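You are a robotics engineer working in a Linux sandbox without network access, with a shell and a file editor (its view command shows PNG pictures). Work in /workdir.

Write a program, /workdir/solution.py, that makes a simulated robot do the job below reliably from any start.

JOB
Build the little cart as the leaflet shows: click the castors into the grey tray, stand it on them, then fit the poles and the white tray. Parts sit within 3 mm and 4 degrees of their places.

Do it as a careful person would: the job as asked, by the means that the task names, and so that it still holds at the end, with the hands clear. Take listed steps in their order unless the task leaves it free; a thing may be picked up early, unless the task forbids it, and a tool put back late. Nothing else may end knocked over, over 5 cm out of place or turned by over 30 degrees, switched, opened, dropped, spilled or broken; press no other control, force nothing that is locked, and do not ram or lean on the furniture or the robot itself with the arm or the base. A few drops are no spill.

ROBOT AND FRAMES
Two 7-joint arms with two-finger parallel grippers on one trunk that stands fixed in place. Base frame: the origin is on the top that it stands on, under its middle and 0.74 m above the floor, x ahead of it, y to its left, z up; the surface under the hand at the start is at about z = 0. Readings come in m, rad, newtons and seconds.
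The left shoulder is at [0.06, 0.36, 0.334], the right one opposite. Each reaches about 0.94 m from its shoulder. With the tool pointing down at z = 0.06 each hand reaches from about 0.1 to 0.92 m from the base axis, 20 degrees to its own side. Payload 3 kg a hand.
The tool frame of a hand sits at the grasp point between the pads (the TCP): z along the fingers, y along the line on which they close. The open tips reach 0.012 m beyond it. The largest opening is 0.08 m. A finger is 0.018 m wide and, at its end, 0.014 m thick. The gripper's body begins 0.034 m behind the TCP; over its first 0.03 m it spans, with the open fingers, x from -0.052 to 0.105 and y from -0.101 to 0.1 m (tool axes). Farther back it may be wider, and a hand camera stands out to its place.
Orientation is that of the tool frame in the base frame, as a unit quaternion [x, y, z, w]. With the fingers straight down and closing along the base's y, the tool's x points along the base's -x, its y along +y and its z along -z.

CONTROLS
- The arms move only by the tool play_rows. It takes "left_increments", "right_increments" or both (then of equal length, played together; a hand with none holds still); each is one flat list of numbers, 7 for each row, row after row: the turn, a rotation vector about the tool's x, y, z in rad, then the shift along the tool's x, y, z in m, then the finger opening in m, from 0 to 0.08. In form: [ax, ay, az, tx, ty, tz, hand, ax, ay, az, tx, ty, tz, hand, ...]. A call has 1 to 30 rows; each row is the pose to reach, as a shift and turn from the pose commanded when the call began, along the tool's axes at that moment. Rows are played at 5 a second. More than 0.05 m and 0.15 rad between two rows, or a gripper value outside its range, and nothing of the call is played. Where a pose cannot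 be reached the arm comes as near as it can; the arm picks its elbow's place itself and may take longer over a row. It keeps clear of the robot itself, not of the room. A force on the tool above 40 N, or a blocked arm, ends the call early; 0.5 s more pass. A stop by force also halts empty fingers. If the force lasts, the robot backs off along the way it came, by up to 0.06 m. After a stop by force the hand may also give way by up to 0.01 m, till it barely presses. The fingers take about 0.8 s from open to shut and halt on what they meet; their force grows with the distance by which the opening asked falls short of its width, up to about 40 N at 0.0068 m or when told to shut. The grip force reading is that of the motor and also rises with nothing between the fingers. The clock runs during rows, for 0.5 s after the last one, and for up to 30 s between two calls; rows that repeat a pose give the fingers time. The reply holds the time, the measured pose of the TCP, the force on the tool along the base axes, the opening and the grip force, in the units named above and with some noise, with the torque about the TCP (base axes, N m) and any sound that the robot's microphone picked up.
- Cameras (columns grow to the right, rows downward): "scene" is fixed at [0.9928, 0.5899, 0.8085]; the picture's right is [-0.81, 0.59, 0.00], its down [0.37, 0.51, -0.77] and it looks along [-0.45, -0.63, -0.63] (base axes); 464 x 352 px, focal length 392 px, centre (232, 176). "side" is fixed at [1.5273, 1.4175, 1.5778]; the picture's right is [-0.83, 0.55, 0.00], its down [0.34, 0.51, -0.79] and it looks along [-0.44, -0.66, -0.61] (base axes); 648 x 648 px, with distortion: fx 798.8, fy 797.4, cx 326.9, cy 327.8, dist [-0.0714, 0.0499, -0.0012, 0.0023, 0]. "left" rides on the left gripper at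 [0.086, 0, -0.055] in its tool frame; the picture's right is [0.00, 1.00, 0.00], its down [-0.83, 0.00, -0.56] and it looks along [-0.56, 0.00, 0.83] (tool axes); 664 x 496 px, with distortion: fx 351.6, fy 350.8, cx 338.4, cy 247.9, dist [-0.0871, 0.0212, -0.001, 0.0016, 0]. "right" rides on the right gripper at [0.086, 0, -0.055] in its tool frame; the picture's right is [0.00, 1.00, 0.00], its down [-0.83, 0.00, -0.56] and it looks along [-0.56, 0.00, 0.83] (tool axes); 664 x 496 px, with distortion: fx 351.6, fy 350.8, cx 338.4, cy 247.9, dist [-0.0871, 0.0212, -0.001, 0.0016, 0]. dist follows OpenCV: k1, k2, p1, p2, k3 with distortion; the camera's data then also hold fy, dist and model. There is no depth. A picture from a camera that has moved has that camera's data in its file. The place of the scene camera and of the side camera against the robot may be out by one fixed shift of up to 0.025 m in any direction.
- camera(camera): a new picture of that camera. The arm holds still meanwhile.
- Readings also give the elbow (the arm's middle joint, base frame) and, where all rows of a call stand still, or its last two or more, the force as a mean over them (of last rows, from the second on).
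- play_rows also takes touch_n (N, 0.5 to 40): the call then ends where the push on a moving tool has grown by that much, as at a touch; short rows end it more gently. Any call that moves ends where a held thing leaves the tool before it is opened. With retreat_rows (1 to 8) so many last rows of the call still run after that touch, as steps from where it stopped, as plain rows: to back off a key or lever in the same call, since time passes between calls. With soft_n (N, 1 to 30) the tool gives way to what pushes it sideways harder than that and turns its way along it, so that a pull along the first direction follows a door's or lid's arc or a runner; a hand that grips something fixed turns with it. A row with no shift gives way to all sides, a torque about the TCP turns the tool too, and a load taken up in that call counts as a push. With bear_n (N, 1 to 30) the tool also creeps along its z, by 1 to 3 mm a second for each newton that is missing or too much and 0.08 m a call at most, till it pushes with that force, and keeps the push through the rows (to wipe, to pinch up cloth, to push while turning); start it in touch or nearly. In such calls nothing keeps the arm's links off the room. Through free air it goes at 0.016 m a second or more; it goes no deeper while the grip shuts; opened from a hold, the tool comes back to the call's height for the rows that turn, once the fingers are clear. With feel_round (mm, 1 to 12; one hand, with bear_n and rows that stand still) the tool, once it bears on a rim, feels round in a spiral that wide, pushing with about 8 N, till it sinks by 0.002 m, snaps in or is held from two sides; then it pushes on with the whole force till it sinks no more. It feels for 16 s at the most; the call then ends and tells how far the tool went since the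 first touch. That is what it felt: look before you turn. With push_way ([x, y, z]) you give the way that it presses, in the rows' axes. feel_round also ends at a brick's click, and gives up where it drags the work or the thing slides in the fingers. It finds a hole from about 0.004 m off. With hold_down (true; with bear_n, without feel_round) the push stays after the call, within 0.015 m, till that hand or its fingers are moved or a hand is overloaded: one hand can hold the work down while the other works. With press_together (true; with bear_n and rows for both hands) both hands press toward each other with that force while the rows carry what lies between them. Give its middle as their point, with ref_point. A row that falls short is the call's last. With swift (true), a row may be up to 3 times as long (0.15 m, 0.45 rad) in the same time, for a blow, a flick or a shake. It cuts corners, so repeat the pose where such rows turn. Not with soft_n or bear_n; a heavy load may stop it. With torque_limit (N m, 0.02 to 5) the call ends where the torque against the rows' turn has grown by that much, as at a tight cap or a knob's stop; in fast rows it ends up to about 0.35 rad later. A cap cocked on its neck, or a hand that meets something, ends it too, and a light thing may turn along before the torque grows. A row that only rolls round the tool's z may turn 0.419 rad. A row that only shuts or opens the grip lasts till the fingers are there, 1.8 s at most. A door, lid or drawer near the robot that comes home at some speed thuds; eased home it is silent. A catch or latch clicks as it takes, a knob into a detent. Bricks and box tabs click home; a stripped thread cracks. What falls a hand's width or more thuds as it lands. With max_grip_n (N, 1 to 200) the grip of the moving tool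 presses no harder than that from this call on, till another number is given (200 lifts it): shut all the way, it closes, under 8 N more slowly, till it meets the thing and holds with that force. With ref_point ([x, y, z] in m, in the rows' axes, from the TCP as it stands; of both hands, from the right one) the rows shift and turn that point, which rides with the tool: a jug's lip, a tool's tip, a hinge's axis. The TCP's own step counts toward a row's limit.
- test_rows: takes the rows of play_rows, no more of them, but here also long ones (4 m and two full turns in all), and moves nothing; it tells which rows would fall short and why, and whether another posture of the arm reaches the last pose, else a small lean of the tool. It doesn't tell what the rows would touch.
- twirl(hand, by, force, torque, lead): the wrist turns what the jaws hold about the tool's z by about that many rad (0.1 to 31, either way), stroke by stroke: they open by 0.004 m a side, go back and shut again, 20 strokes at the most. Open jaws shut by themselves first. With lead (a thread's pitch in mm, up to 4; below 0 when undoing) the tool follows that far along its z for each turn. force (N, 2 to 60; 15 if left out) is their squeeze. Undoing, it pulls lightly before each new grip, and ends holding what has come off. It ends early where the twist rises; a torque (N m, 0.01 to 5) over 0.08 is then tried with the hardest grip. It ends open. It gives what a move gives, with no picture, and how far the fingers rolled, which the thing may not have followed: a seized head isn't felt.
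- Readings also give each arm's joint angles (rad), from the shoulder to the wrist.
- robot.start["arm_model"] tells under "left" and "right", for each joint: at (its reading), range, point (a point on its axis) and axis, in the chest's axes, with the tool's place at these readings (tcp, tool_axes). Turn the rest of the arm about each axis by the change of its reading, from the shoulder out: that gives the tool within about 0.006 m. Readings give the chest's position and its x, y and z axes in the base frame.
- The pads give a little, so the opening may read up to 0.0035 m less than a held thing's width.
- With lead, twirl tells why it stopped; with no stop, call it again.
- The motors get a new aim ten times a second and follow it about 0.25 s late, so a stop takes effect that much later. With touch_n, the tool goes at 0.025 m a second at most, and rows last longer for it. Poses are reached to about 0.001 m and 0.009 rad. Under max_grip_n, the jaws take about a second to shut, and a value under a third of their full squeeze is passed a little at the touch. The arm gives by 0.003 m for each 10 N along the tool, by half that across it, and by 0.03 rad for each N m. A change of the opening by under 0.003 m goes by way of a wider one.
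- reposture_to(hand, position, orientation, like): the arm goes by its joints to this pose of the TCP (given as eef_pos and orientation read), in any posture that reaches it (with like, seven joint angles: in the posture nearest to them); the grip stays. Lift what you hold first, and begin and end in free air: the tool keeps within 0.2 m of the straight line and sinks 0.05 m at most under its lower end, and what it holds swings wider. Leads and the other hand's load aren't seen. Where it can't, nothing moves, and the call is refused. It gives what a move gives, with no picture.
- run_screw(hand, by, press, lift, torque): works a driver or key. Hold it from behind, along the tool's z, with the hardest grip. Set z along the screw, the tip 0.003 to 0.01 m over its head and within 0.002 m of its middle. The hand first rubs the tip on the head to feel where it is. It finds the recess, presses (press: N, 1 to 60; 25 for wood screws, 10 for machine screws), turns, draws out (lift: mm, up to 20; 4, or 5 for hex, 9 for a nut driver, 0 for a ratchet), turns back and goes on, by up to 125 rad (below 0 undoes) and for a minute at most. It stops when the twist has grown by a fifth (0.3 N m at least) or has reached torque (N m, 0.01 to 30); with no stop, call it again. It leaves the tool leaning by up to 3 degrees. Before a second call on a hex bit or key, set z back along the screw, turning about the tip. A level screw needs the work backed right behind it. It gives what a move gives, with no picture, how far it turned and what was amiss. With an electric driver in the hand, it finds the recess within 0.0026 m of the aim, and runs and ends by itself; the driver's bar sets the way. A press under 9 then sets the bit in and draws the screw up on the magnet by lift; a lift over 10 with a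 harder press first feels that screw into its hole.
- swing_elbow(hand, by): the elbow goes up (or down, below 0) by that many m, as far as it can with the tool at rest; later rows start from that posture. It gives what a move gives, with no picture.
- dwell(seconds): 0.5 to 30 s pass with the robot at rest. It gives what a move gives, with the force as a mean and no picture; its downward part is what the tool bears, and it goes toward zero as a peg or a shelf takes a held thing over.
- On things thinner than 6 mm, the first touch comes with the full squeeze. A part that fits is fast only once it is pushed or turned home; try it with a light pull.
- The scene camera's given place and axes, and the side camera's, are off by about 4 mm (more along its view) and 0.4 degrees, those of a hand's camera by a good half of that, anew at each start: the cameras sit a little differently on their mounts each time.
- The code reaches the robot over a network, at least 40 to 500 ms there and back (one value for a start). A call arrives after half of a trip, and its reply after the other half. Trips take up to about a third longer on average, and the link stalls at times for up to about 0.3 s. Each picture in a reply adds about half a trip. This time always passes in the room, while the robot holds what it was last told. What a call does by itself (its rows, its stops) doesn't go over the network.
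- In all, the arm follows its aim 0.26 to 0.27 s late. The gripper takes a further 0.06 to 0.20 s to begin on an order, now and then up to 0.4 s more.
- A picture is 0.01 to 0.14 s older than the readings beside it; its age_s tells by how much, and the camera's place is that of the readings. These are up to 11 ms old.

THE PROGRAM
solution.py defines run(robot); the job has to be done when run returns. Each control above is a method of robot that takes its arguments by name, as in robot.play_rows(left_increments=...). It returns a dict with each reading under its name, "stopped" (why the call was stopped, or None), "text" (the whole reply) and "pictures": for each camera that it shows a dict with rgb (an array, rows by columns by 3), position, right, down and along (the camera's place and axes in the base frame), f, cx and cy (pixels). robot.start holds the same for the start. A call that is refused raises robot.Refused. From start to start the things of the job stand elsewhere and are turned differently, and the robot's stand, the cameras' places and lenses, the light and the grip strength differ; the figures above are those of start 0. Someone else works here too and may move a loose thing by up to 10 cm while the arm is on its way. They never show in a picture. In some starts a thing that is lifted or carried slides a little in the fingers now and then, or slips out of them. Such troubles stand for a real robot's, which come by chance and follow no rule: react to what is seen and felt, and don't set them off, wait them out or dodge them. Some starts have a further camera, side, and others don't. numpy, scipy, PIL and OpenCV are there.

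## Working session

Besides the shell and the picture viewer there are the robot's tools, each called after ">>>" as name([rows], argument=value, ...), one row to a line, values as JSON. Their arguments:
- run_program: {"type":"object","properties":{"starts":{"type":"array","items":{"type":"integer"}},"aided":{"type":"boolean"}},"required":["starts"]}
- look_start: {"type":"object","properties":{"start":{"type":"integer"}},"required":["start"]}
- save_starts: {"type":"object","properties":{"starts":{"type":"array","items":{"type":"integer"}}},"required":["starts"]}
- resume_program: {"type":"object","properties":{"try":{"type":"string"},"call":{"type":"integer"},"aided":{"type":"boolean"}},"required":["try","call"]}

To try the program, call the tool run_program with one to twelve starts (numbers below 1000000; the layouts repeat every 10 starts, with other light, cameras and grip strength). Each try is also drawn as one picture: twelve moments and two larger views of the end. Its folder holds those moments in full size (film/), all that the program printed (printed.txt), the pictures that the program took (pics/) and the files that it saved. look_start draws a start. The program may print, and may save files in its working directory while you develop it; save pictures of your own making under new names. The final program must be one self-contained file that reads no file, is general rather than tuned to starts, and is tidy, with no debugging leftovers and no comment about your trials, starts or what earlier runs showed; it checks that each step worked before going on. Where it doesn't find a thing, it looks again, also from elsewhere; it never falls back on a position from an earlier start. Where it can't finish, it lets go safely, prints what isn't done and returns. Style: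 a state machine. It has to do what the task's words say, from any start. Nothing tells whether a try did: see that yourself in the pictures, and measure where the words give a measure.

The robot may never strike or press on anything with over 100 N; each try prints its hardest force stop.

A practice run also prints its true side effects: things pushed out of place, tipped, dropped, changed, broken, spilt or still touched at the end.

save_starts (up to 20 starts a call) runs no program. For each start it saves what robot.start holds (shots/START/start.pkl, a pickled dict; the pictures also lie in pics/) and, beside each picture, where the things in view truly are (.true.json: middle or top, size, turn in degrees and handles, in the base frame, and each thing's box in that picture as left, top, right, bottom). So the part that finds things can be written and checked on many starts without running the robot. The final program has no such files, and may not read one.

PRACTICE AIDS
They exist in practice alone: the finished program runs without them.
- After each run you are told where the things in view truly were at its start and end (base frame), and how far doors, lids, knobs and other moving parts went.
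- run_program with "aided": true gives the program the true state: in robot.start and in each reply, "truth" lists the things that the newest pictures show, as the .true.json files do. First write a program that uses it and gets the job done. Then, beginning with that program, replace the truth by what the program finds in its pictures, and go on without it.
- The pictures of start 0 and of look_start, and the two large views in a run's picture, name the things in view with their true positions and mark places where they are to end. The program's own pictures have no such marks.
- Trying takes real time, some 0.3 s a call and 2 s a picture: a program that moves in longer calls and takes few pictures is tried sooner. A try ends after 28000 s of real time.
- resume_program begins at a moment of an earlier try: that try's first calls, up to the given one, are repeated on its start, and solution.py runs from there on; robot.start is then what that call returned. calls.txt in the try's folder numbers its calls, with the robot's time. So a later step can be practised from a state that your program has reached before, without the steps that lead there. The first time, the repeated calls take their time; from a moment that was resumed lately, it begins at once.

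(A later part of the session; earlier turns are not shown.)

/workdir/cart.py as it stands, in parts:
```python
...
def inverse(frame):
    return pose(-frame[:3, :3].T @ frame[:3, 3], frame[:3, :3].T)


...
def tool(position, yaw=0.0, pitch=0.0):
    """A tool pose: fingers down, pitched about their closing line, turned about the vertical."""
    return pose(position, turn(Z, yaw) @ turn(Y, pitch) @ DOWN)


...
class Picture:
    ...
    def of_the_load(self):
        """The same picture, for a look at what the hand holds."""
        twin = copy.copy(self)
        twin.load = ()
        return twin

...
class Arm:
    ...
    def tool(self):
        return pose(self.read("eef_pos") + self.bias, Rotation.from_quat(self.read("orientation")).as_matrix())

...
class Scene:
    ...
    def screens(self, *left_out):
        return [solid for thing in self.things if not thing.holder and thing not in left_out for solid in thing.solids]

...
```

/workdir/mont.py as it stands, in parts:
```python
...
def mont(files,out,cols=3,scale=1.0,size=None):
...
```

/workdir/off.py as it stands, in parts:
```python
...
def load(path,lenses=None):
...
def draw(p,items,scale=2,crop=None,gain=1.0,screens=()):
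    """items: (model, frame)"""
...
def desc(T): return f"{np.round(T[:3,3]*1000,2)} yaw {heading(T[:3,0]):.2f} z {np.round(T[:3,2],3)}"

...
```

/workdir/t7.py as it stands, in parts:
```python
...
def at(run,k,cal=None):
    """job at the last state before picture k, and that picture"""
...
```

View /workdir/v/a.png

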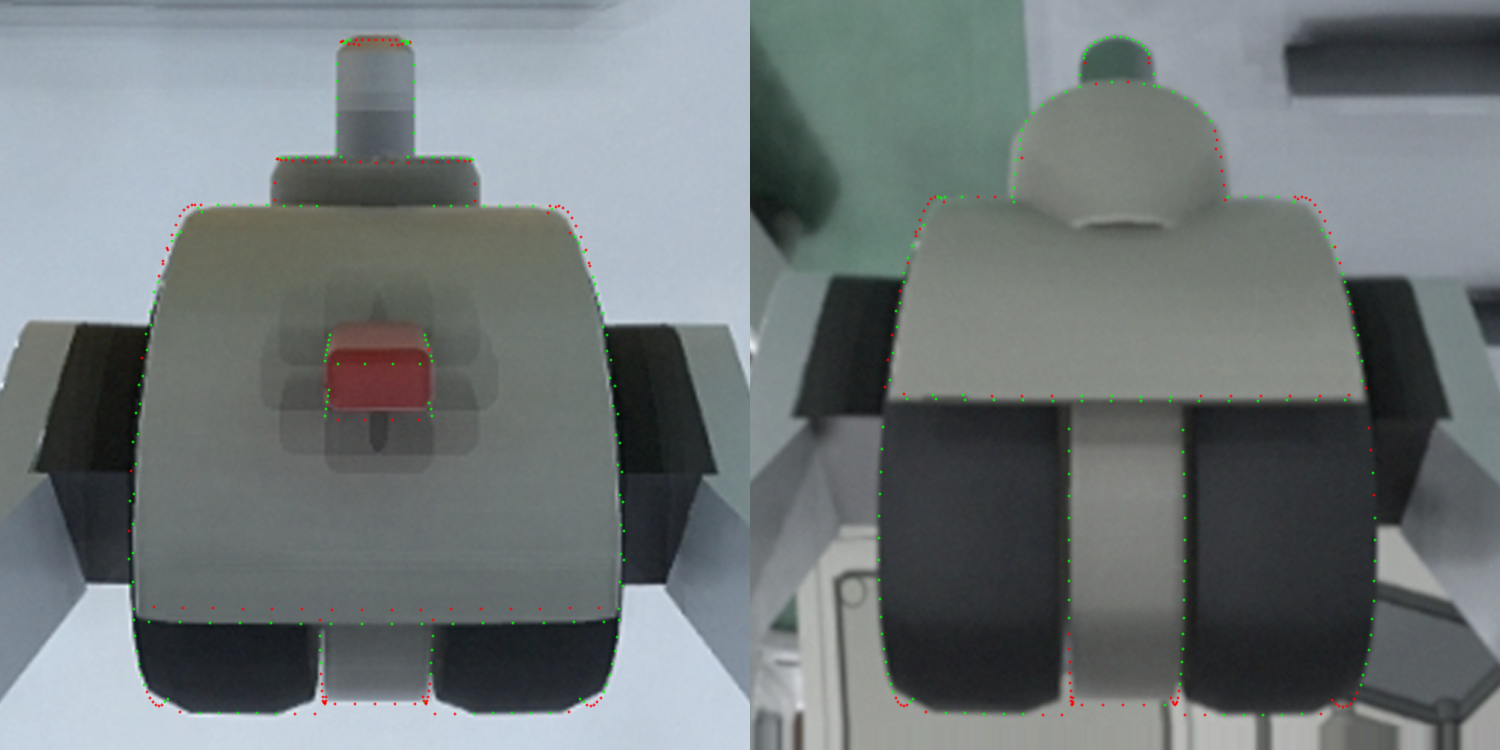

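```bash
cd /workdir && grep -v "fit board pic.*\[0.[6-9]\|fit white\|things\|miss \[\|fit castor" runs/021_start5/trace.txt | sed -n '20,80p' | cut -c1-170; echo; grep  "stray\|^[a-z_]*: \|== fetch" runs/021_start6/trace.txt | cut -c1-170 | head -12; grep "stray\|things\|^[a-z_]*: " runs/021_start4/trace.txt | cut -c1-250
```

```text
    fit grey tray pic19 [0.72] moved 1.6 0.1 -> [459.76 -79.78  -0.39] yaw 90.74 z [ 0.0001  0.0003 -1.    ]
  [65] play_ r 203.6 {'touch_n': 10.0} stopped in row 10 (right hand): the force on the tool changed by as mu [0.3678, 0.0436, 0.0715] F [0.1, -0.1, 0.0] [0.07, 0.04, 0.0
  high 3.2 True [ 0.1 -0.1  0. ]
== fetch_castor call 67 pic 20 t 207 real 235 cpu 34
stray [ 0.6911 -0.4169  0.0205] [ 0.6933 -0.4162  0.0212] [-0.0108 -0.9966  0.0815] 0.7873805165290833
stray [ 0.4418 -0.5134  0.0205] [ 0.4454 -0.5001  0.0324] [-0.0391 -0.4771 -0.878 ] 0.806305468082428
plan right castor [ 0.4454 -0.5001  0.0324] tilts 21.471107184670693 49.99268967729281 [0.5271 0.0451 0.0682]
== place call 84 pic 26 t 268 real 296 cpu 49
    hold [0.59 0.55 0.32 0.27]
    hold changed 0.5888999700546265 [ 0.3  0.2 -0.4] 1.7
    fit grey tray pic26 [0.48, 0.47] moved 0.0 0.0 -> [459.76 -79.78  -0.39] yaw 90.74 z [ 0.0001  0.0003 -1.    ]
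place: the grey tray is not where it was
== recover call 87 pic 27 t 279 real 313 cpu 51
== survey call 87 pic 27 t 279 real 313 cpu 51
    fit grey tray pic30 [0.73] moved 3.3 0.2 -> [456.73 -78.38  -0.41] yaw 90.58 z [ 0.0001  0.0005 -1.    ]
== place call 100 pic 31 t 316 real 359 cpu 56
    hold [0.47 0.6  0.37 0.25]
    hold changed 0.6202073693275452 [ 1.2 -0.6  1.9] 6.6
    fit grey tray pic33 [0.66, 0.66] moved 1.0 0.1 -> [457.63 -78.82  -0.45] yaw 90.73 z [ 0.0002  0.0005 -1.    ]
  [111] play_ r 358.6 {'touch_n': 10.0} stopped in row 6 (right hand): the force on the tool changed by as muc [0.5277, 0.046, 0.0817] F [0.3, -0.4, 1.9] [-0.02, 0.04, -0
  high 11.2 False [ 0.3 -0.4  1.9]
== place call 112 pic 34 t 360 real 413 cpu 61
    hold [0.5  0.57 0.28 0.23]
    hold changed 0.5926698446273804 [-0.  -0.4  0.8] 4.5
    fit grey tray pic36 [0.59, 0.59] moved 0.5 0.5 -> [457.29 -79.16  -0.2 ] yaw 91.27 z [ 0.0003  0.0007 -1.    ]
  [123] play_ r 390.8 {'touch_n': 10.0} stopped in row 8 (right hand): the force on the tool changed by as muc [0.5261, 0.0462, 0.0809] F [-0.5, -0.9, 1.5] [-0.01, -0.02,
  high 9.4 False [-0.5 -0.9  1.5]
== place call 124 pic 37 t 393 real 463 cpu 65
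    hold [0.42 0.51 0.3  0.27]
    hold changed 0.5360891819000244 [ 0.4 -0.1 -0.3] 8.0
    fit grey tray pic39 [0.63, 0.63] moved 0.5 0.3 -> [456.99 -78.78  -0.1 ] yaw 90.93 z [ 0.0002  0.0008 -1.    ]
place: the castor does not go home
== recover call 132 pic 40 t 412 real 496 cpu 70
== survey call 132 pic 40 t 412 real 496 cpu 70
    fit grey tray pic43 [0.77] moved 1.2 0.4 -> [457.3  -77.64  -0.08] yaw 90.51 z [ 0.0002  0.001  -1.    ]
== place call 145 pic 44 t 451 real 552 cpu 75
    hold [0.4  0.34 0.25 0.26]
    hold [0.33 0.56 0.34 0.27 0.45 0.54 0.34 0.35 0.32 0.41 0.33 0.27 0.47 0.55 0.35 0.29 0.33 0.31 0.32 0.38 0.32 0.29 0.29 0.28 0.33 0.3  0.3  0.33 0.26 0.26 0.26 0.24]
    hold changed 0.5408661365509033 [-1.3  0.3 -2.4] 18.9
    fit grey tray pic46 [0.68, 0.68] moved 1.3 0.3 -> [457.06 -78.88  -0.26] yaw 90.80 z [ 0.      0.0009 -1.    ]
== place call 152 pic 47 t 482 real 616 cpu 98
    hold [0.5  0.62 0.31 0.27]
    hold [0.32 0.49 0.49 0.33 0.48 0.47 0.34 0.44 0.32 0.49 0.39 0.35 0.55 0.48 0.36 0.42 0.28 0.32 0.3  0.36 0.29 0.34 0.26 0.3  0.29 0.31 0.28 0.36 0.25 0.26 0.26 0.24]
    hold changed 0.5493559837341309 [ 0.7 -0.1  1.9] 36.5
    fit grey tray pic49 [0.68, 0.67] moved 1.0 0.1 -> [458.02 -78.78  -0.39] yaw 90.70 z [-0.0001  0.0009 -1.    ]
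== place call 160 pic 50 t 524 real 680 cpu 121
    hold [0.36 0.35 0.29 0.27]
    hold [0.29 0.38 0.27 0.26 0.4  0.44 0.31 0.3  0.28 0.4  0.27 0.24 0.32 0.29 0.28 0.26 0.26 0.24 0.38 0.3  0.33 0.29 0.25 0.26 0.18 0.22 0.36 0.28 0.32 0.28 0.29 0.26]
place: it does not show how the castor lies in the fingers
== recover call 168 pic 53 t 567 real 745 cpu 141
== survey call 168 pic 53 t 567 real 745 cpu 141
    fit grey tray pic54 [0.61, 0.61] moved 2.7 0.0 -> [456.09 -76.89  -0.37] yaw 90.74 z [-0.0001  0.0009 -1.    ]
== place call 177 pic 55 t 615 real 807 cpu 144
  [178] play_ r 622.2  stopped in row 16 (right hand): the held thing left the tool; the comm [0.5947, -0.1544, 0.3868] F [-0.2, 0.2, -0.2] [-0.02, -0.06, 0.02] g 0.0 ['h
place: the right arm stopped: stopped in row 16 (right hand): the held thing left the tool; the commanded pose is now the measured one
== recover call 178 pic 55 t 622 real 814 cpu 145
  [179] play_ r 624.5   [0.5948, -0.1548, 0.3867] F [0.7, -0.2, -0.6] [0.03, 0.0, -0.04] g 0.0563 ['heard: thud']
== survey call 179 pic 55 t 624 real 815 cpu 145
survey: the right arm has no clear way
== finish call 179 pic 55 t 624 real 816 cpu 145
finish: the right arm has no clear way

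survey: the grey tray is not found
== fetch_castor call 45 pic 18 t 130 real 174 cpu 39
place: the grey tray is not where it was
== fetch_castor call 82 pic 28 t 242 real 312 cpu 52
== fetch_castor call 99 pic 31 t 286 real 356 cpu 55
== fetch_castor call 115 pic 34 t 329 real 399 cpu 59
stray [ 0.37   -0.6164  0.0205] [ 0.371  -0.6105  0.021 ] [-0.7311 -0.6775  0.08  ] 0.8085055947303772
fetch_castor: there is no way to take a castor
== fetch_castor call 133 pic 40 t 404 real 498 cpu 96
stray [ 0.369  -0.6144  0.0205] [ 0.371  -0.6103  0.0205] [-0.7296 -0.6796  0.0764] 0.8128264546394348
fetch_castor: there is no way to take a castor
== fetch_castor call 150 pic 46 t 480 real 598 cpu 134
    things boa@-[ 512. -402.   -0.] pol@bo pol@bo pol@bo pol@bo cas@bo cas@bo cas@bo cas@bo whi@-[511. 325.  41.] gre@-[471. -76.   0.]
    things boa@-[ 510. -403.    0.] whi@-[511. 327.  41.] gre@-[468. -78.  -0.] pol@bo pol@bo pol@bo pol@bo cas@bo cas@bo cas@bo cas@bo
place: the right arm stopped: stopped in row 20 (right hand): the held thing left the tool; the commanded pose is now the measured one
    things boa@-[ 510. -403.    0.] whi@-[511. 327.  41.] gre@-[468. -78.  -0.] pol@bo pol@bo pol@bo pol@bo cas@bo cas@bo cas@bo
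fetch_castor: no further castor is found
    things boa@-[ 510. -403.    1.] whi@-[512. 327.  41.] gre@-[467. -77.  -0.] cas@gr cas@gr cas@gr pol@bo pol@bo pol@bo pol@bo
fetch_castor: no further castor is found
    things boa@-[ 510. -403.    1.] whi@-[512. 327.  41.] gre@-[467. -76.  -0.] cas@gr cas@gr cas@gr pol@bo pol@bo pol@bo pol@bo str@-[ 136. -358.   20.]
fetch_castor: the right camera gets no view of the stray
survey: the right arm has no clear way
survey: the right arm has no clear way
finish: the right arm has no clear way
```

```bash
cd /workdir && cat > t18.py <<'EOF'
from t7 import *
cal=pickle.load(open('v/cal21.pkl','rb')); ims=[]
run='021_start5'
for k in (26,31,34,37,44,47,50):
    j,p=at(run,k,cal[run]); sc=j.scene
    q=p.of_the_load(); c,s2=fit(CASTOR,p.tool@j.part.local,[q],IN_HAND,0.004,sc.screens(),p.tool); print(k,p.hand,round(s2,2),desc(inverse(p.tool)@c),p.rd['right_grip_width'])
    ims.append(draw(q,[(CASTOR,c)],1,(338,330,165),gain=1.5))
mont(ims,'v/a.png',4)
EOF
python t18.py
```

```text
26 right 0.61 [0.02 0.05 3.9 ] yaw -1.00 z [ 0.782 -0.002  0.624] 0.0356
31 right 0.55 [-0.29  0.29  3.78] yaw -2.10 z [ 0.775 -0.     0.632] 0.0356
34 right 0.59 [-0.24 -0.42  3.8 ] yaw 1.51 z [0.774 0.003 0.633] 0.0356
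37 right 0.51 [-0.09 -0.56  3.81] yaw 2.47 z [0.773 0.003 0.635] 0.0356
44 right 0.45 [-0.49 -0.54  3.83] yaw 0.88 z [ 0.474 -0.008  0.881] 0.0356
47 right 0.58 [ 0.08 -0.21  3.99] yaw 0.16 z [ 0.785 -0.     0.619] 0.0356
50 right 0.4 [-0.5  -0.81  2.55] yaw 1.09 z [ 0.128 -0.024  0.991] 0.0356
```

View /workdir/v/a.png

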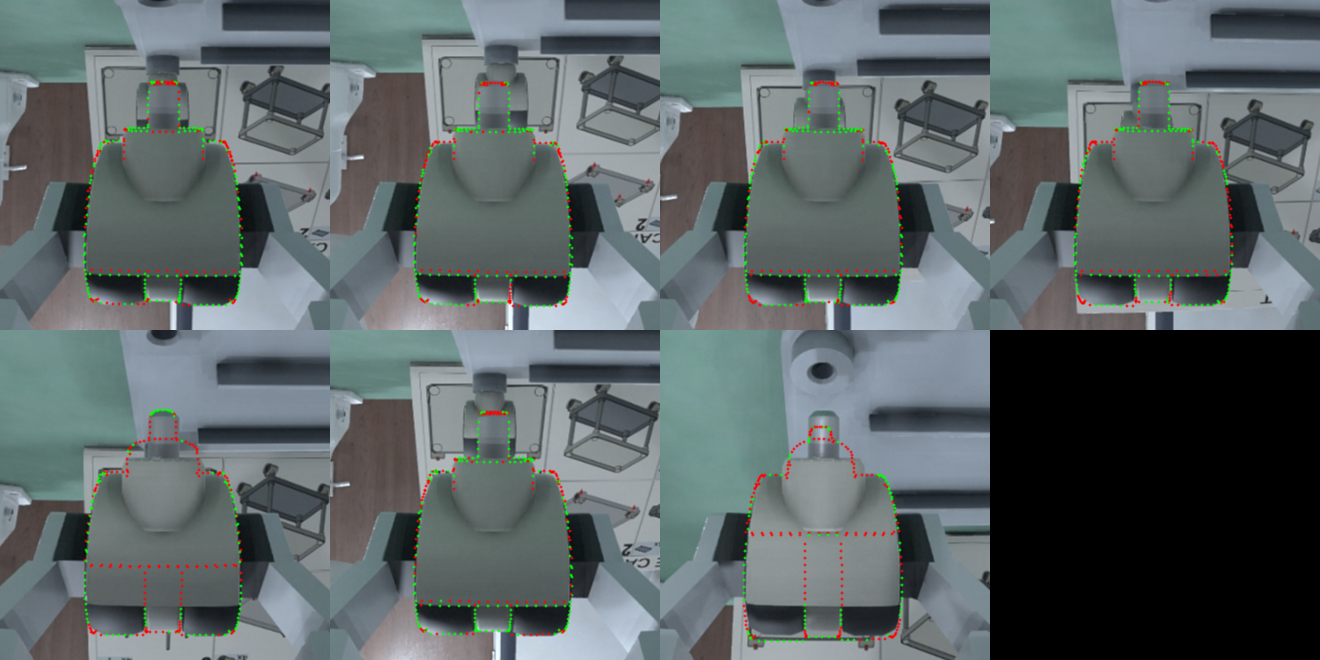

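```bash
cd /workdir && wc -l src/*.py && cat src/a_geometry.py src/b_models.py
```

```text
  224 src/a_geometry.py
  199 src/b_models.py
  223 src/c_pictures.py
  136 src/d_search.py
  295 src/e_arms.py
  211 src/f_scene.py
  160 src/g_planning.py
  471 src/h_job.py
 1919 total
"""Build the little cart: castors into the grey tray, turn it over, poles, white tray.

The parts are found by fitting models of them to the pictures of the hand cameras.  Moves
are planned against those models, and a state machine checks each step before the next.
Lengths are in metres and angles in degrees, unless a name or a docstring says otherwise.
"""
import copy
import itertools
from collections import namedtuple
from functools import cached_property

import cv2
import numpy as np
from scipy.spatial.transform import Rotation


class Trouble(Exception):
    """A step did not go as planned."""


# ---------------------------------------------------------------------------- geometry

X, Y, Z = np.eye(3)
MM = 0.001
DOWN = np.diag([-1.0, 1.0, -1.0])


def unit(v):
    return np.asarray(v, float) / (np.linalg.norm(v, axis=-1, keepdims=True) + 1e-12)


def turn(axis, degrees):
    return cv2.Rodrigues(unit(axis) * np.radians(degrees))[0]


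def pose(position=(0, 0, 0), rotation=None):
    result = np.eye(4)
    result[:3, 3] = position
    if rotation is not None:
        result[:3, :3] = rotation
    return result


def inverse(frame):
    return pose(-frame[:3, :3].T @ frame[:3, 3], frame[:3, :3].T)


def apply(frame, points):
    return np.asarray(points, float) @ frame[:3, :3].T + frame[:3, 3]


def shifted(frame, shift):
    return pose(frame[:3, 3] + shift, frame[:3, :3])


def twist(values):
    """The pose given by a shift and a rotation vector (rad)."""
    return pose(values[:3], cv2.Rodrigues(np.array(values[3:6], float))[0])


def rotation_vector(rotation):
    return cv2.Rodrigues(np.ascontiguousarray(rotation))[0].ravel()


def angle_between(a, b):
    return float(np.degrees(np.arccos(np.clip(unit(a) @ unit(b), -1, 1))))


def gap_between(a, b):
    """Distance and angle between two poses."""
    angle = np.linalg.norm(rotation_vector(a[:3, :3].T @ b[:3, :3]))
    return float(np.linalg.norm(a[:3, 3] - b[:3, 3])), float(np.degrees(angle))


def heading(vector):
    return float(np.degrees(np.arctan2(vector[1], vector[0])))


def wrapped(degrees, period=360.0):
    return (degrees + period / 2) % period - period / 2


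def axes(z, x_hint=None):
    """The rotation whose z is given and whose x lies nearest to the hint."""
    z = unit(z)
    if x_hint is None:
        x_hint = X if abs(z[0]) < 0.9 else Y
    y = unit(np.cross(z, x_hint))
    return np.column_stack([np.cross(y, z), y, z])


def tool(position, yaw=0.0, pitch=0.0):
    """A tool pose: fingers down, pitched about their closing line, turned about the vertical."""
    return pose(position, turn(Z, yaw) @ turn(Y, pitch) @ DOWN)


def tilt(frame):
    """How far a tool leans from fingers down."""
    return angle_between(frame[:3, 2], -Z)


def yaw_of(frame):
    """How far a tool is turned about the vertical."""
    return np.degrees(np.arctan2(-frame[..., 1, 0] - frame[..., 0, 1], frame[..., 1, 1] - frame[..., 0, 0]))


def glide(start, end, step, swing, extra_turn=0.0):
    """The poses along a straight move, at most a step and a swing (degrees) apart."""
    lean, end_lean = (rotation_vector(turn(Z, -yaw_of(frame)) @ frame[:3, :3] @ DOWN) for frame in (start, end))
    yaw, spin = yaw_of(start), wrapped(yaw_of(end) - yaw_of(start)) + extra_turn
    way = end[:3, 3] - start[:3, 3]
    angle = np.hypot(spin, np.degrees(np.linalg.norm(end_lean - lean)))
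    count = int(np.ceil(max(np.linalg.norm(way) / step, angle / swing, 1)))
    return [pose(start[:3, 3] + share * way,
                 turn(Z, yaw + share * spin) @ cv2.Rodrigues(lean + share * (end_lean - lean))[0] @ DOWN)
            for share in np.arange(1, count + 1) / count]


class Solid:
    """A box, or a rod along its own z, for lines of sight and for clearances."""

    def __init__(self, frame, half, is_rod=False):
        self.frame, self.half, self.is_rod = frame, np.array(half, float), is_rod

    def moved(self, frame):
        return Solid(frame @ self.frame, self.half, self.is_rod)

    @cached_property
    def bounds(self):
        reach = np.abs(self.frame[:3, :3]) @ self.half
        return np.array([self.frame[:3, 3] - reach, self.frame[:3, 3] + reach])

    def distance(self, points):
        local = np.abs((points - self.frame[:3, 3]) @ self.frame[:3, :3])
        if self.is_rod:
            over = np.stack([np.hypot(local[..., 0], local[..., 1]), local[..., 2]], -1) - self.half[1:]
        else:
            over = local - self.half
        return np.linalg.norm(np.maximum(over, 0), axis=-1) + np.minimum(over.max(-1), 0)

    def hides(self, eye, points, grown=0.0):
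        """Which of the points lie behind this solid, seen from the eye."""
        half = np.maximum(self.half + grown, 1e-5)
        start = (eye - self.frame[:3, 3]) @ self.frame[:3, :3]
        ray = (points - eye) @ self.frame[:3, :3] + 1e-12
        a, b = (-half - start) / ray, (half - start) / ray
        enter, leave = np.minimum(a, b), np.maximum(a, b)
        if not self.is_rod:
            enter, leave = enter.max(-1), leave.min(-1)
            return (enter < leave) & (enter < 1) & (leave > 0)
        square = (ray[..., :2] ** 2).sum(-1)
        middle = -(ray[..., :2] * start[..., :2]).sum(-1) / square
        spread = middle ** 2 - ((start[..., :2] ** 2).sum(-1) - half[0] ** 2) / square
        root = np.sqrt(np.maximum(spread, 0))
        enter, leave = np.maximum(enter[..., 2], middle - root), np.minimum(leave[..., 2], middle + root)
        return (spread > 0) & (enter < leave) & (enter < 1) & (leave > 0)

    def skin(self, spacing):
        """Points that cover the surface, and their outward normals."""
        def spread(half):
            return np.linspace(-half, half, int(np.ceil(2 * half / spacing)) + 1)

        points, normals = [], []
        if self.is_rod:
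            radius, half = self.half[1:]
            for r, heights, on_end in [(radius, spread(half), False)] + [
                    (r, (-half, half), True) for r in np.arange(radius - spacing / 2, 0, -spacing)]:
                around = np.linspace(0, 2 * np.pi, max(4, int(2 * np.pi * r / spacing)), endpoint=False)
                for a, z in itertools.product(around, heights):
                    points.append([r * np.cos(a), r * np.sin(a), z])
                    normals.append(Z * np.sign(z) if on_end else [np.cos(a), np.sin(a), 0])
        else:
            for k, side in itertools.product(range(3), (-1, 1)):
                ranges = [[side * h] if i == k else spread(h) for i, h in enumerate(self.half)]
                face = list(itertools.product(*ranges))
                points += face
                normals += [side * np.eye(3)[k]] * len(face)
        return apply(self.frame, points), np.array(normals) @ self.frame[:3, :3].T


def box(xs, ys, zs):
    """A box from its ranges in mm."""
    ranges = np.array([xs, ys, zs], float) * MM
    return Solid(pose(ranges.mean(1)), np.abs(ranges[:, 1] - ranges[:, 0]) / 2)


def rod(a, b, radius):
    """A rod from its ends and radius in mm."""
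    a, b = np.array(a, float) * MM, np.array(b, float) * MM
    return Solid(pose((a + b) / 2, axes(b - a)), [radius * MM, radius * MM, np.linalg.norm(b - a) / 2], True)


def hidden(solids, eye, points, grown=0.0):
    """Which of the points lie behind one of the solids, seen from the eye."""
    result, sights = np.zeros(len(points), bool), unit(points - eye)
    for solid in solids:
        centre = solid.frame[:3, 3] - eye
        beside = centre @ centre - np.linalg.norm(solid.half + abs(grown)) ** 2
        near = np.flatnonzero(sights @ centre > (np.sqrt(beside) if beside > 0 else -np.inf))
        if len(near):
            result[near] |= solid.hides(eye, points[near], grown)
    return result


def skin_of(solids, spacing):
    return np.vstack([solid.skin(spacing)[0] for solid in solids])


def clearance(solids, points, limit=0.05):
    """The least distance from the points to the solids, counted up to a limit."""
    points = points.reshape(-1, 3)
    columns = np.ascontiguousarray(points.T)
    bounds = np.array([solid.bounds for solid in solids])
    gaps = np.maximum(bounds[:, 0] - columns.max(1), columns.min(1) - bounds[:, 1]).max(1)
    for k in np.argsort(gaps):
        reach = max(limit, 0)
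        if gaps[k] > reach:
            break
        near = ((columns > bounds[k, 0, :, None] - reach) & (columns < bounds[k, 1, :, None] + reach)).all(0)
        if near.any():
            limit = min(limit, solids[k].distance(points[near]).min())
    return limit


# ------------------------------------------------------------------------------ models
# An edge is a set of rows: point, tangent, outward direction, and whether the outward side
# is the brighter (1), the darker (-1) or either (0).  Shapes are written in mm.

def ring(centre, axis, radius, shade=0, arc=(0, 360), spacing=2.0, x_hint=None):
    count = max(3, int(np.radians(arc[1] - arc[0]) * radius / spacing))
    a = np.radians(arc[0] + (np.arange(count) + 0.5) / count * (arc[1] - arc[0]))
    frame = axes(axis, x_hint)
    outward = np.column_stack([np.cos(a), np.sin(a), 0 * a]) @ frame.T
    points = (np.array(centre) + radius * outward) * MM
    return np.column_stack([points, np.cross(frame[:, 2], outward), outward, np.full(count, shade)])


def line(a, b, outward, shade=0, spacing=6.0):
    a, b = np.array(a, float), np.array(b, float)
    count = max(2, int(np.linalg.norm(b - a) / spacing))
    points = (a + ((np.arange(count) + 0.5) / count)[:, None] * (b - a)) * MM
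    return np.column_stack([points, np.tile(np.r_[unit(b - a), unit(outward), shade], (count, 1))])


def outline(xs, ys, z, corner=0.0, shade=0, spacing=6.0):
    """A level rectangle with rounded corners."""
    edges = []
    for x, side in zip(xs, (-X, X)):
        edges.append(line((x, ys[0] + corner, z), (x, ys[1] - corner, z), side, shade, spacing))
    for y, side in zip(ys, (-Y, Y)):
        edges.append(line((xs[0] + corner, y, z), (xs[1] - corner, y, z), side, shade, spacing))
    if corner:
        for (i, j), start in zip(((1, 1), (0, 1), (0, 0), (1, 0)), range(0, 360, 90)):
            centre = (xs[i] + corner * (1 - 2 * i), ys[j] + corner * (1 - 2 * j), z)
            edges.append(ring(centre, Z, corner, shade, (start, start + 90), spacing / 2))
    return np.vstack(edges)


class Model:
    """The solids of a thing, its fixed edges, and the rods whose flanks show as edges.

    A flank is (rod, shade, lowest z, highest z).  The screens are what hides an edge.
    """

    def __init__(self, solids, edges, flanks=(), spacing=2.0, screens=None):
        self.solids, self.edges, self.flanks, self.spacing = solids, np.vstack(edges), flanks, spacing
        self.screens = solids if screens is None else screens

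    def at(self, frame):
        return [solid.moved(frame) for solid in self.solids]

    def seen_from(self, eye):
        """The edges that show from a point given in the model's own frame."""
        edges = [self.edges]
        for solid, shade, lowest, highest in self.flanks:
            centre, axis, (radius, half) = solid.frame[:3, 3], solid.frame[:3, 2], solid.half[1:]
            toward = (eye - centre) - ((eye - centre) @ axis) * axis
            cosine = radius / (np.linalg.norm(toward) + 1e-9)
            for side in (-1, 1) if cosine < 0.9 else ():
                outward = cosine * unit(toward) + side * np.sqrt(1 - cosine ** 2) * np.cross(axis, unit(toward))
                ends = [(centre + radius * outward + end * half * axis) / MM for end in (-1, 1)]
                flank = line(*ends, outward, shade, self.spacing)
                edges.append(flank[(flank[:, 2] > lowest * MM) & (flank[:, 2] < highest * MM)])
        edges = np.vstack(edges)
        return edges[~hidden(self.screens, eye, edges[:, :3], -0.3 * MM)]


# A tray: origin between the tops of its corner posts, z out of the open side, x along it.
CORNERS = [(-123, -78), (123, -78), (123, 78), (-123, 78)]
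POSTS = np.array([(x, y, 0) for x, y in CORNERS]) * MM
GREY_HEIGHT = 0.042
GREY_RIM = -0.006
GREY_BELLY = -0.028
WHITE_HEIGHT = 0.041
RIB_Y = 0.040
WALL_Y = 0.093
SOCKET_DEPTH = 0.024
WHITE_SOCKET_DEPTH = 0.020


def tray(height, rim, belly, edges):
    shell = [box((-134, 134), (-89, 89), (belly, belly + 4))]
    for side in (-1, 1):
        shell += [box((-125, 125), (91.5 * side, 94.5 * side), (belly, rim)),
                  box((136.5 * side, 139.5 * side), (-80, 80), (belly, rim)),
                  box((-100, 100), (38 * side, 42 * side), (1.2 - height, belly))]
    posts = [rod((x, y, -height), (x, y, 0), 12) for x, y in CORNERS]
    cores = [rod((x, y, 2.5 - height), (x, y, -2.5), 12) for x, y in CORNERS]
    edges = edges + [outline((-139.5, 139.5), (-94.5, 94.5), z, 15.7) for z in (rim, belly)]
    return Model(shell + posts, edges, [(post, 0, -height, belly - 1) for post in posts], 2.5, shell + cores)


GREY_BELLY_UP = tray(42, -6.1, -28, [ring((x, y, -42), Z, 12, -1) for x, y in CORNERS]
                     + [ring((x, y, -40.6), Z, 4.2, 1, spacing=1.0) for x, y in CORNERS]
                     + [outline((-99.6, 99.6), (y - 1.9, y + 1.9), -40.8, 0, -1) for y in (-40, 40)])
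GREY_UPRIGHT = tray(42, -6.1, -28, [ring((x, y, 0), Z, 12, -1) for x, y in CORNERS]
                    + [ring((x, y, 0), Z, 8.65, 1) for x, y in CORNERS]
                    + [outline((-136.7, 136.7), (-91.7, 91.7), -6, 13, 1)])
WHITE_UPRIGHT = tray(41, -0.5, -21.5, [ring((x, y, 0), Z, 11.8, -1) for x, y in CORNERS]
                     + [outline((-136.4, 136.4), (-91.4, 91.4), -0.5, 13, 1)])

# The parts board: origin under its middle, x from the poles' block to the castors' block.
BOARD_BLOCKS = [((-155, 155), (-95, 95), 8.4), ((15, 135), (-70, 70), 24.8), ((-140, -20), (-70, 70), 39)]
BOARD_HOLES = [(x, y) for x in (115, 35) for y in (40, -40)]
BOARD = Model([box(xs, ys, (0, z)) for xs, ys, z in BOARD_BLOCKS],
              [outline(xs, ys, z) for xs, ys, z in BOARD_BLOCKS]
              + [ring((x, y, 24.8), Z, 4.65, 1, spacing=1.5) for x, y in BOARD_HOLES])

# A castor: origin in the middle of the axle, z along the stem, x toward the stem's side.
WHEEL_RADIUS = 0.0205
WHEEL_WIDTH = 0.036
SHOULDER = np.array([0.010, 0.0, 0.0265])
STEM_TIP = np.array([0.010, 0.0, 0.0385])
WHEEL = rod((0, -18, 0), (0, 18, 0), 20.5)
HOOD = rod((0, -16.9, 0), (0, 16.9, 0), 22.4)
HOOD_LIP = -5.0
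NECK = rod((10, 0, 10), (10, 0, 26.5), 10)
STEM = rod((10, 0, 26.5), (10, 0, 38.5), 3.9)
TAB = box((-29.2, -16), (-3.4, 3.4), (11.2, 14.7))


def castor():
    edges = [ring((10, 0, 26.4), Z, 9.8, spacing=1.5), ring((10, 0, 38.2), Z, 3.5, spacing=0.7)]
    edges += [line((-29.2, -3.4, z), (-29.2, 3.4, z), -X, 0, 1.5) for z in (11.2, 14.7)]
    flanks = [(rod((0, -4.1, 0), (0, 4.1, 0), 19.8), 0, -30, HOOD_LIP), (HOOD, 0, HOOD_LIP, 30),
              (NECK, 0, 17, 25.5), (STEM, 0, 26.5, 37.5)]
    for side in (-1, 1):
        hub = ring((0, 4.1 * side, 0), Y, 19.8, -1, (16, 164), 1.5, X)
        hub[:, 6:9] = side * Y
        edges += [hub, ring((0, 17.55 * side, 0), Y, 20.05, 1, (16, 164), 1.5, X),
                  ring((0, 17.7 * side, 0), Y, 20, 1, (167, 373), 2, X),
                  ring((0, 16.9 * side, 0), Y, 22.4, 0, (167, 373), 2, X)]
        edges += [line((x * side, -16.9, z), (x * side, 16.9, z), -Z, 0, 2) for x, z in ((21.83, -5.04), (20.36, -4.7))]
        edges += [line((-29.2, 3.4 * side, z), (-19, 3.4 * side, z), side * Y, 0, 1.5) for z in (11.2, 14.7)]
        flanks.append((rod((0, 4.1 * side, 0), (0, 16.5 * side, 0), 20.5), 1, -30, HOOD_LIP))
    screens = [rod((0, -17.5, 0), (0, 17.5, 0), 19.6), rod((10, 0, 10), (10, 0, 26), 9.7),
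               rod((10, 0, 26), (10, 0, 38), 3.6), TAB]
    screens += [rod((x, -16.8, z), (x, 16.8, z), 17.5) for x, z in ((-3.7, 2.8), (0, 4.6), (3.7, 2.8))]
    return Model([rod((0, -18, 1), (0, 18, 1), 21.5), NECK, STEM], edges, flanks, 1.5, screens)


def castor_paint():
    """Rows of point, normal and paint on a castor: 0 is dark, 1 light, 2 either of them, 3 red."""
    def painted(solid, paint, spacing, keep):
        points, normals = solid.skin(spacing * MM)
        return np.column_stack([points, normals, np.full(len(points), paint)])[keep(points, np.abs(normals[:, 1]) > 0.9)]

    def tread(points, on_end):
        return ~on_end & (points[:, 2] < (HOOD_LIP - 1) * MM)

    def outside(points, _):
        return HOOD.distance(points) > 0

    return np.vstack([
        painted(rod((0, -15.6, 0), (0, -6.8, 0), 20), 0, 4.5, tread),
        painted(rod((0, 6.8, 0), (0, 15.6, 0), 20), 0, 4.5, tread),
        painted(rod((0, -2, 0), (0, 2, 0), 19.5), 1, 4.5, tread),
        painted(rod((0, -17.5, 0), (0, 17.5, 0), 19.5), 0, 4.5, lambda _, on_end: on_end),
        painted(rod((0, -15, 0), (0, 15, 0), 22), 1, 4.5, lambda p, on_end: ~on_end & (p[:, 2] > (HOOD_LIP + 1) * MM)),
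        painted(rod((10, 0, 10), (10, 0, 25.5), 9), 2, 4.5, outside),
        painted(rod((10, 0, 28), (10, 0, 37), 3), 2, 3.0, outside),
        painted(box((-28.5, -20), (-2.4, 2.4), (12, 14)), 3, 2.5, outside)])


CASTOR = castor()
CASTOR_PAINT = castor_paint()

# A pole: origin in its middle, z along it.
POLE_LENGTH = 0.180
POLE_RADIUS = 0.008
POLE = Model([rod((0, 0, -90), (0, 0, 90), 8)],
             [ring((0, 0, z * end), Z, radius, spacing=1.0) for z, radius in ((87.5, 8), (90, 6.3)) for end in (-1, 1)],
             [(rod((0, 0, -87), (0, 0, 87), 8), 0, -90, 90)], 4.0,
             [rod((0, 0, -87.5), (0, 0, 87.5), 8), rod((0, 0, -90), (0, 0, 90), 6.3)])

# Where the parts sit on the board and in the grey tray, in the frames of these.
BOARD_CASTOR_SEATS = [pose(np.array([x, y, 25]) * MM, turn(X, 180)) @ pose(-SHOULDER) for x, y in BOARD_HOLES]
BOARD_POLE_SEATS = [pose(np.array([x, y, 99]) * MM) for x in (-45, -115) for y in (40, -40)]
CART_CASTOR_SEATS = [pose([x * MM, y * MM, -GREY_HEIGHT], turn(Z, 90)) @ pose(-SHOULDER) for x, y in CORNERS]
CART_POLE_SEATS = [pose([x * MM, y * MM, POLE_LENGTH / 2 - SOCKET_DEPTH]) for x, y in CORNERS]


def finger_solids(opening):
    """The two fingers in the tool's frame."""
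    inner = opening / 2 / MM
    solids = []
    for side in (-1, 1):
        solids.append(box((-9, 9), (side * inner, side * (inner + 14)), (-8, 12)))
        shank = pose(np.array([0, side * (inner + 16), -19]) * MM, turn(X, 26 * side))
        solids.append(Solid(shank, np.array([10.5, 4.5, 15]) * MM))
        solids.append(box((-11, 11), (side * (inner + 11), side * (inner + 27)), (-36, -24)))
    return solids


CAMERA_AT = np.array([0.086, 0.0, -0.055])
CAMERA_LOOKS = unit([-0.56, 0.0, 0.83])
HAND_SOLIDS = [box((-21, 21), (-101, 101), (-70, -34)), box((-29, 29), (-101, 101), (-108, -70)),
               box((-53, -21), (-19, 19), (-79, -41)), rod((25, 0, -95), (88, 0, -70), 6),
               Solid(pose(np.array([93, 0, -65]) * MM, turn(Y, -34)), np.array([13, 17, 13]) * MM),
               box((-38, 38), (-94, 0), (-150, -110)), box((-6, 6), (0, 104), (-130, -108)),
               rod((0, 0, -108), (0, 0, -295), 47)]
```

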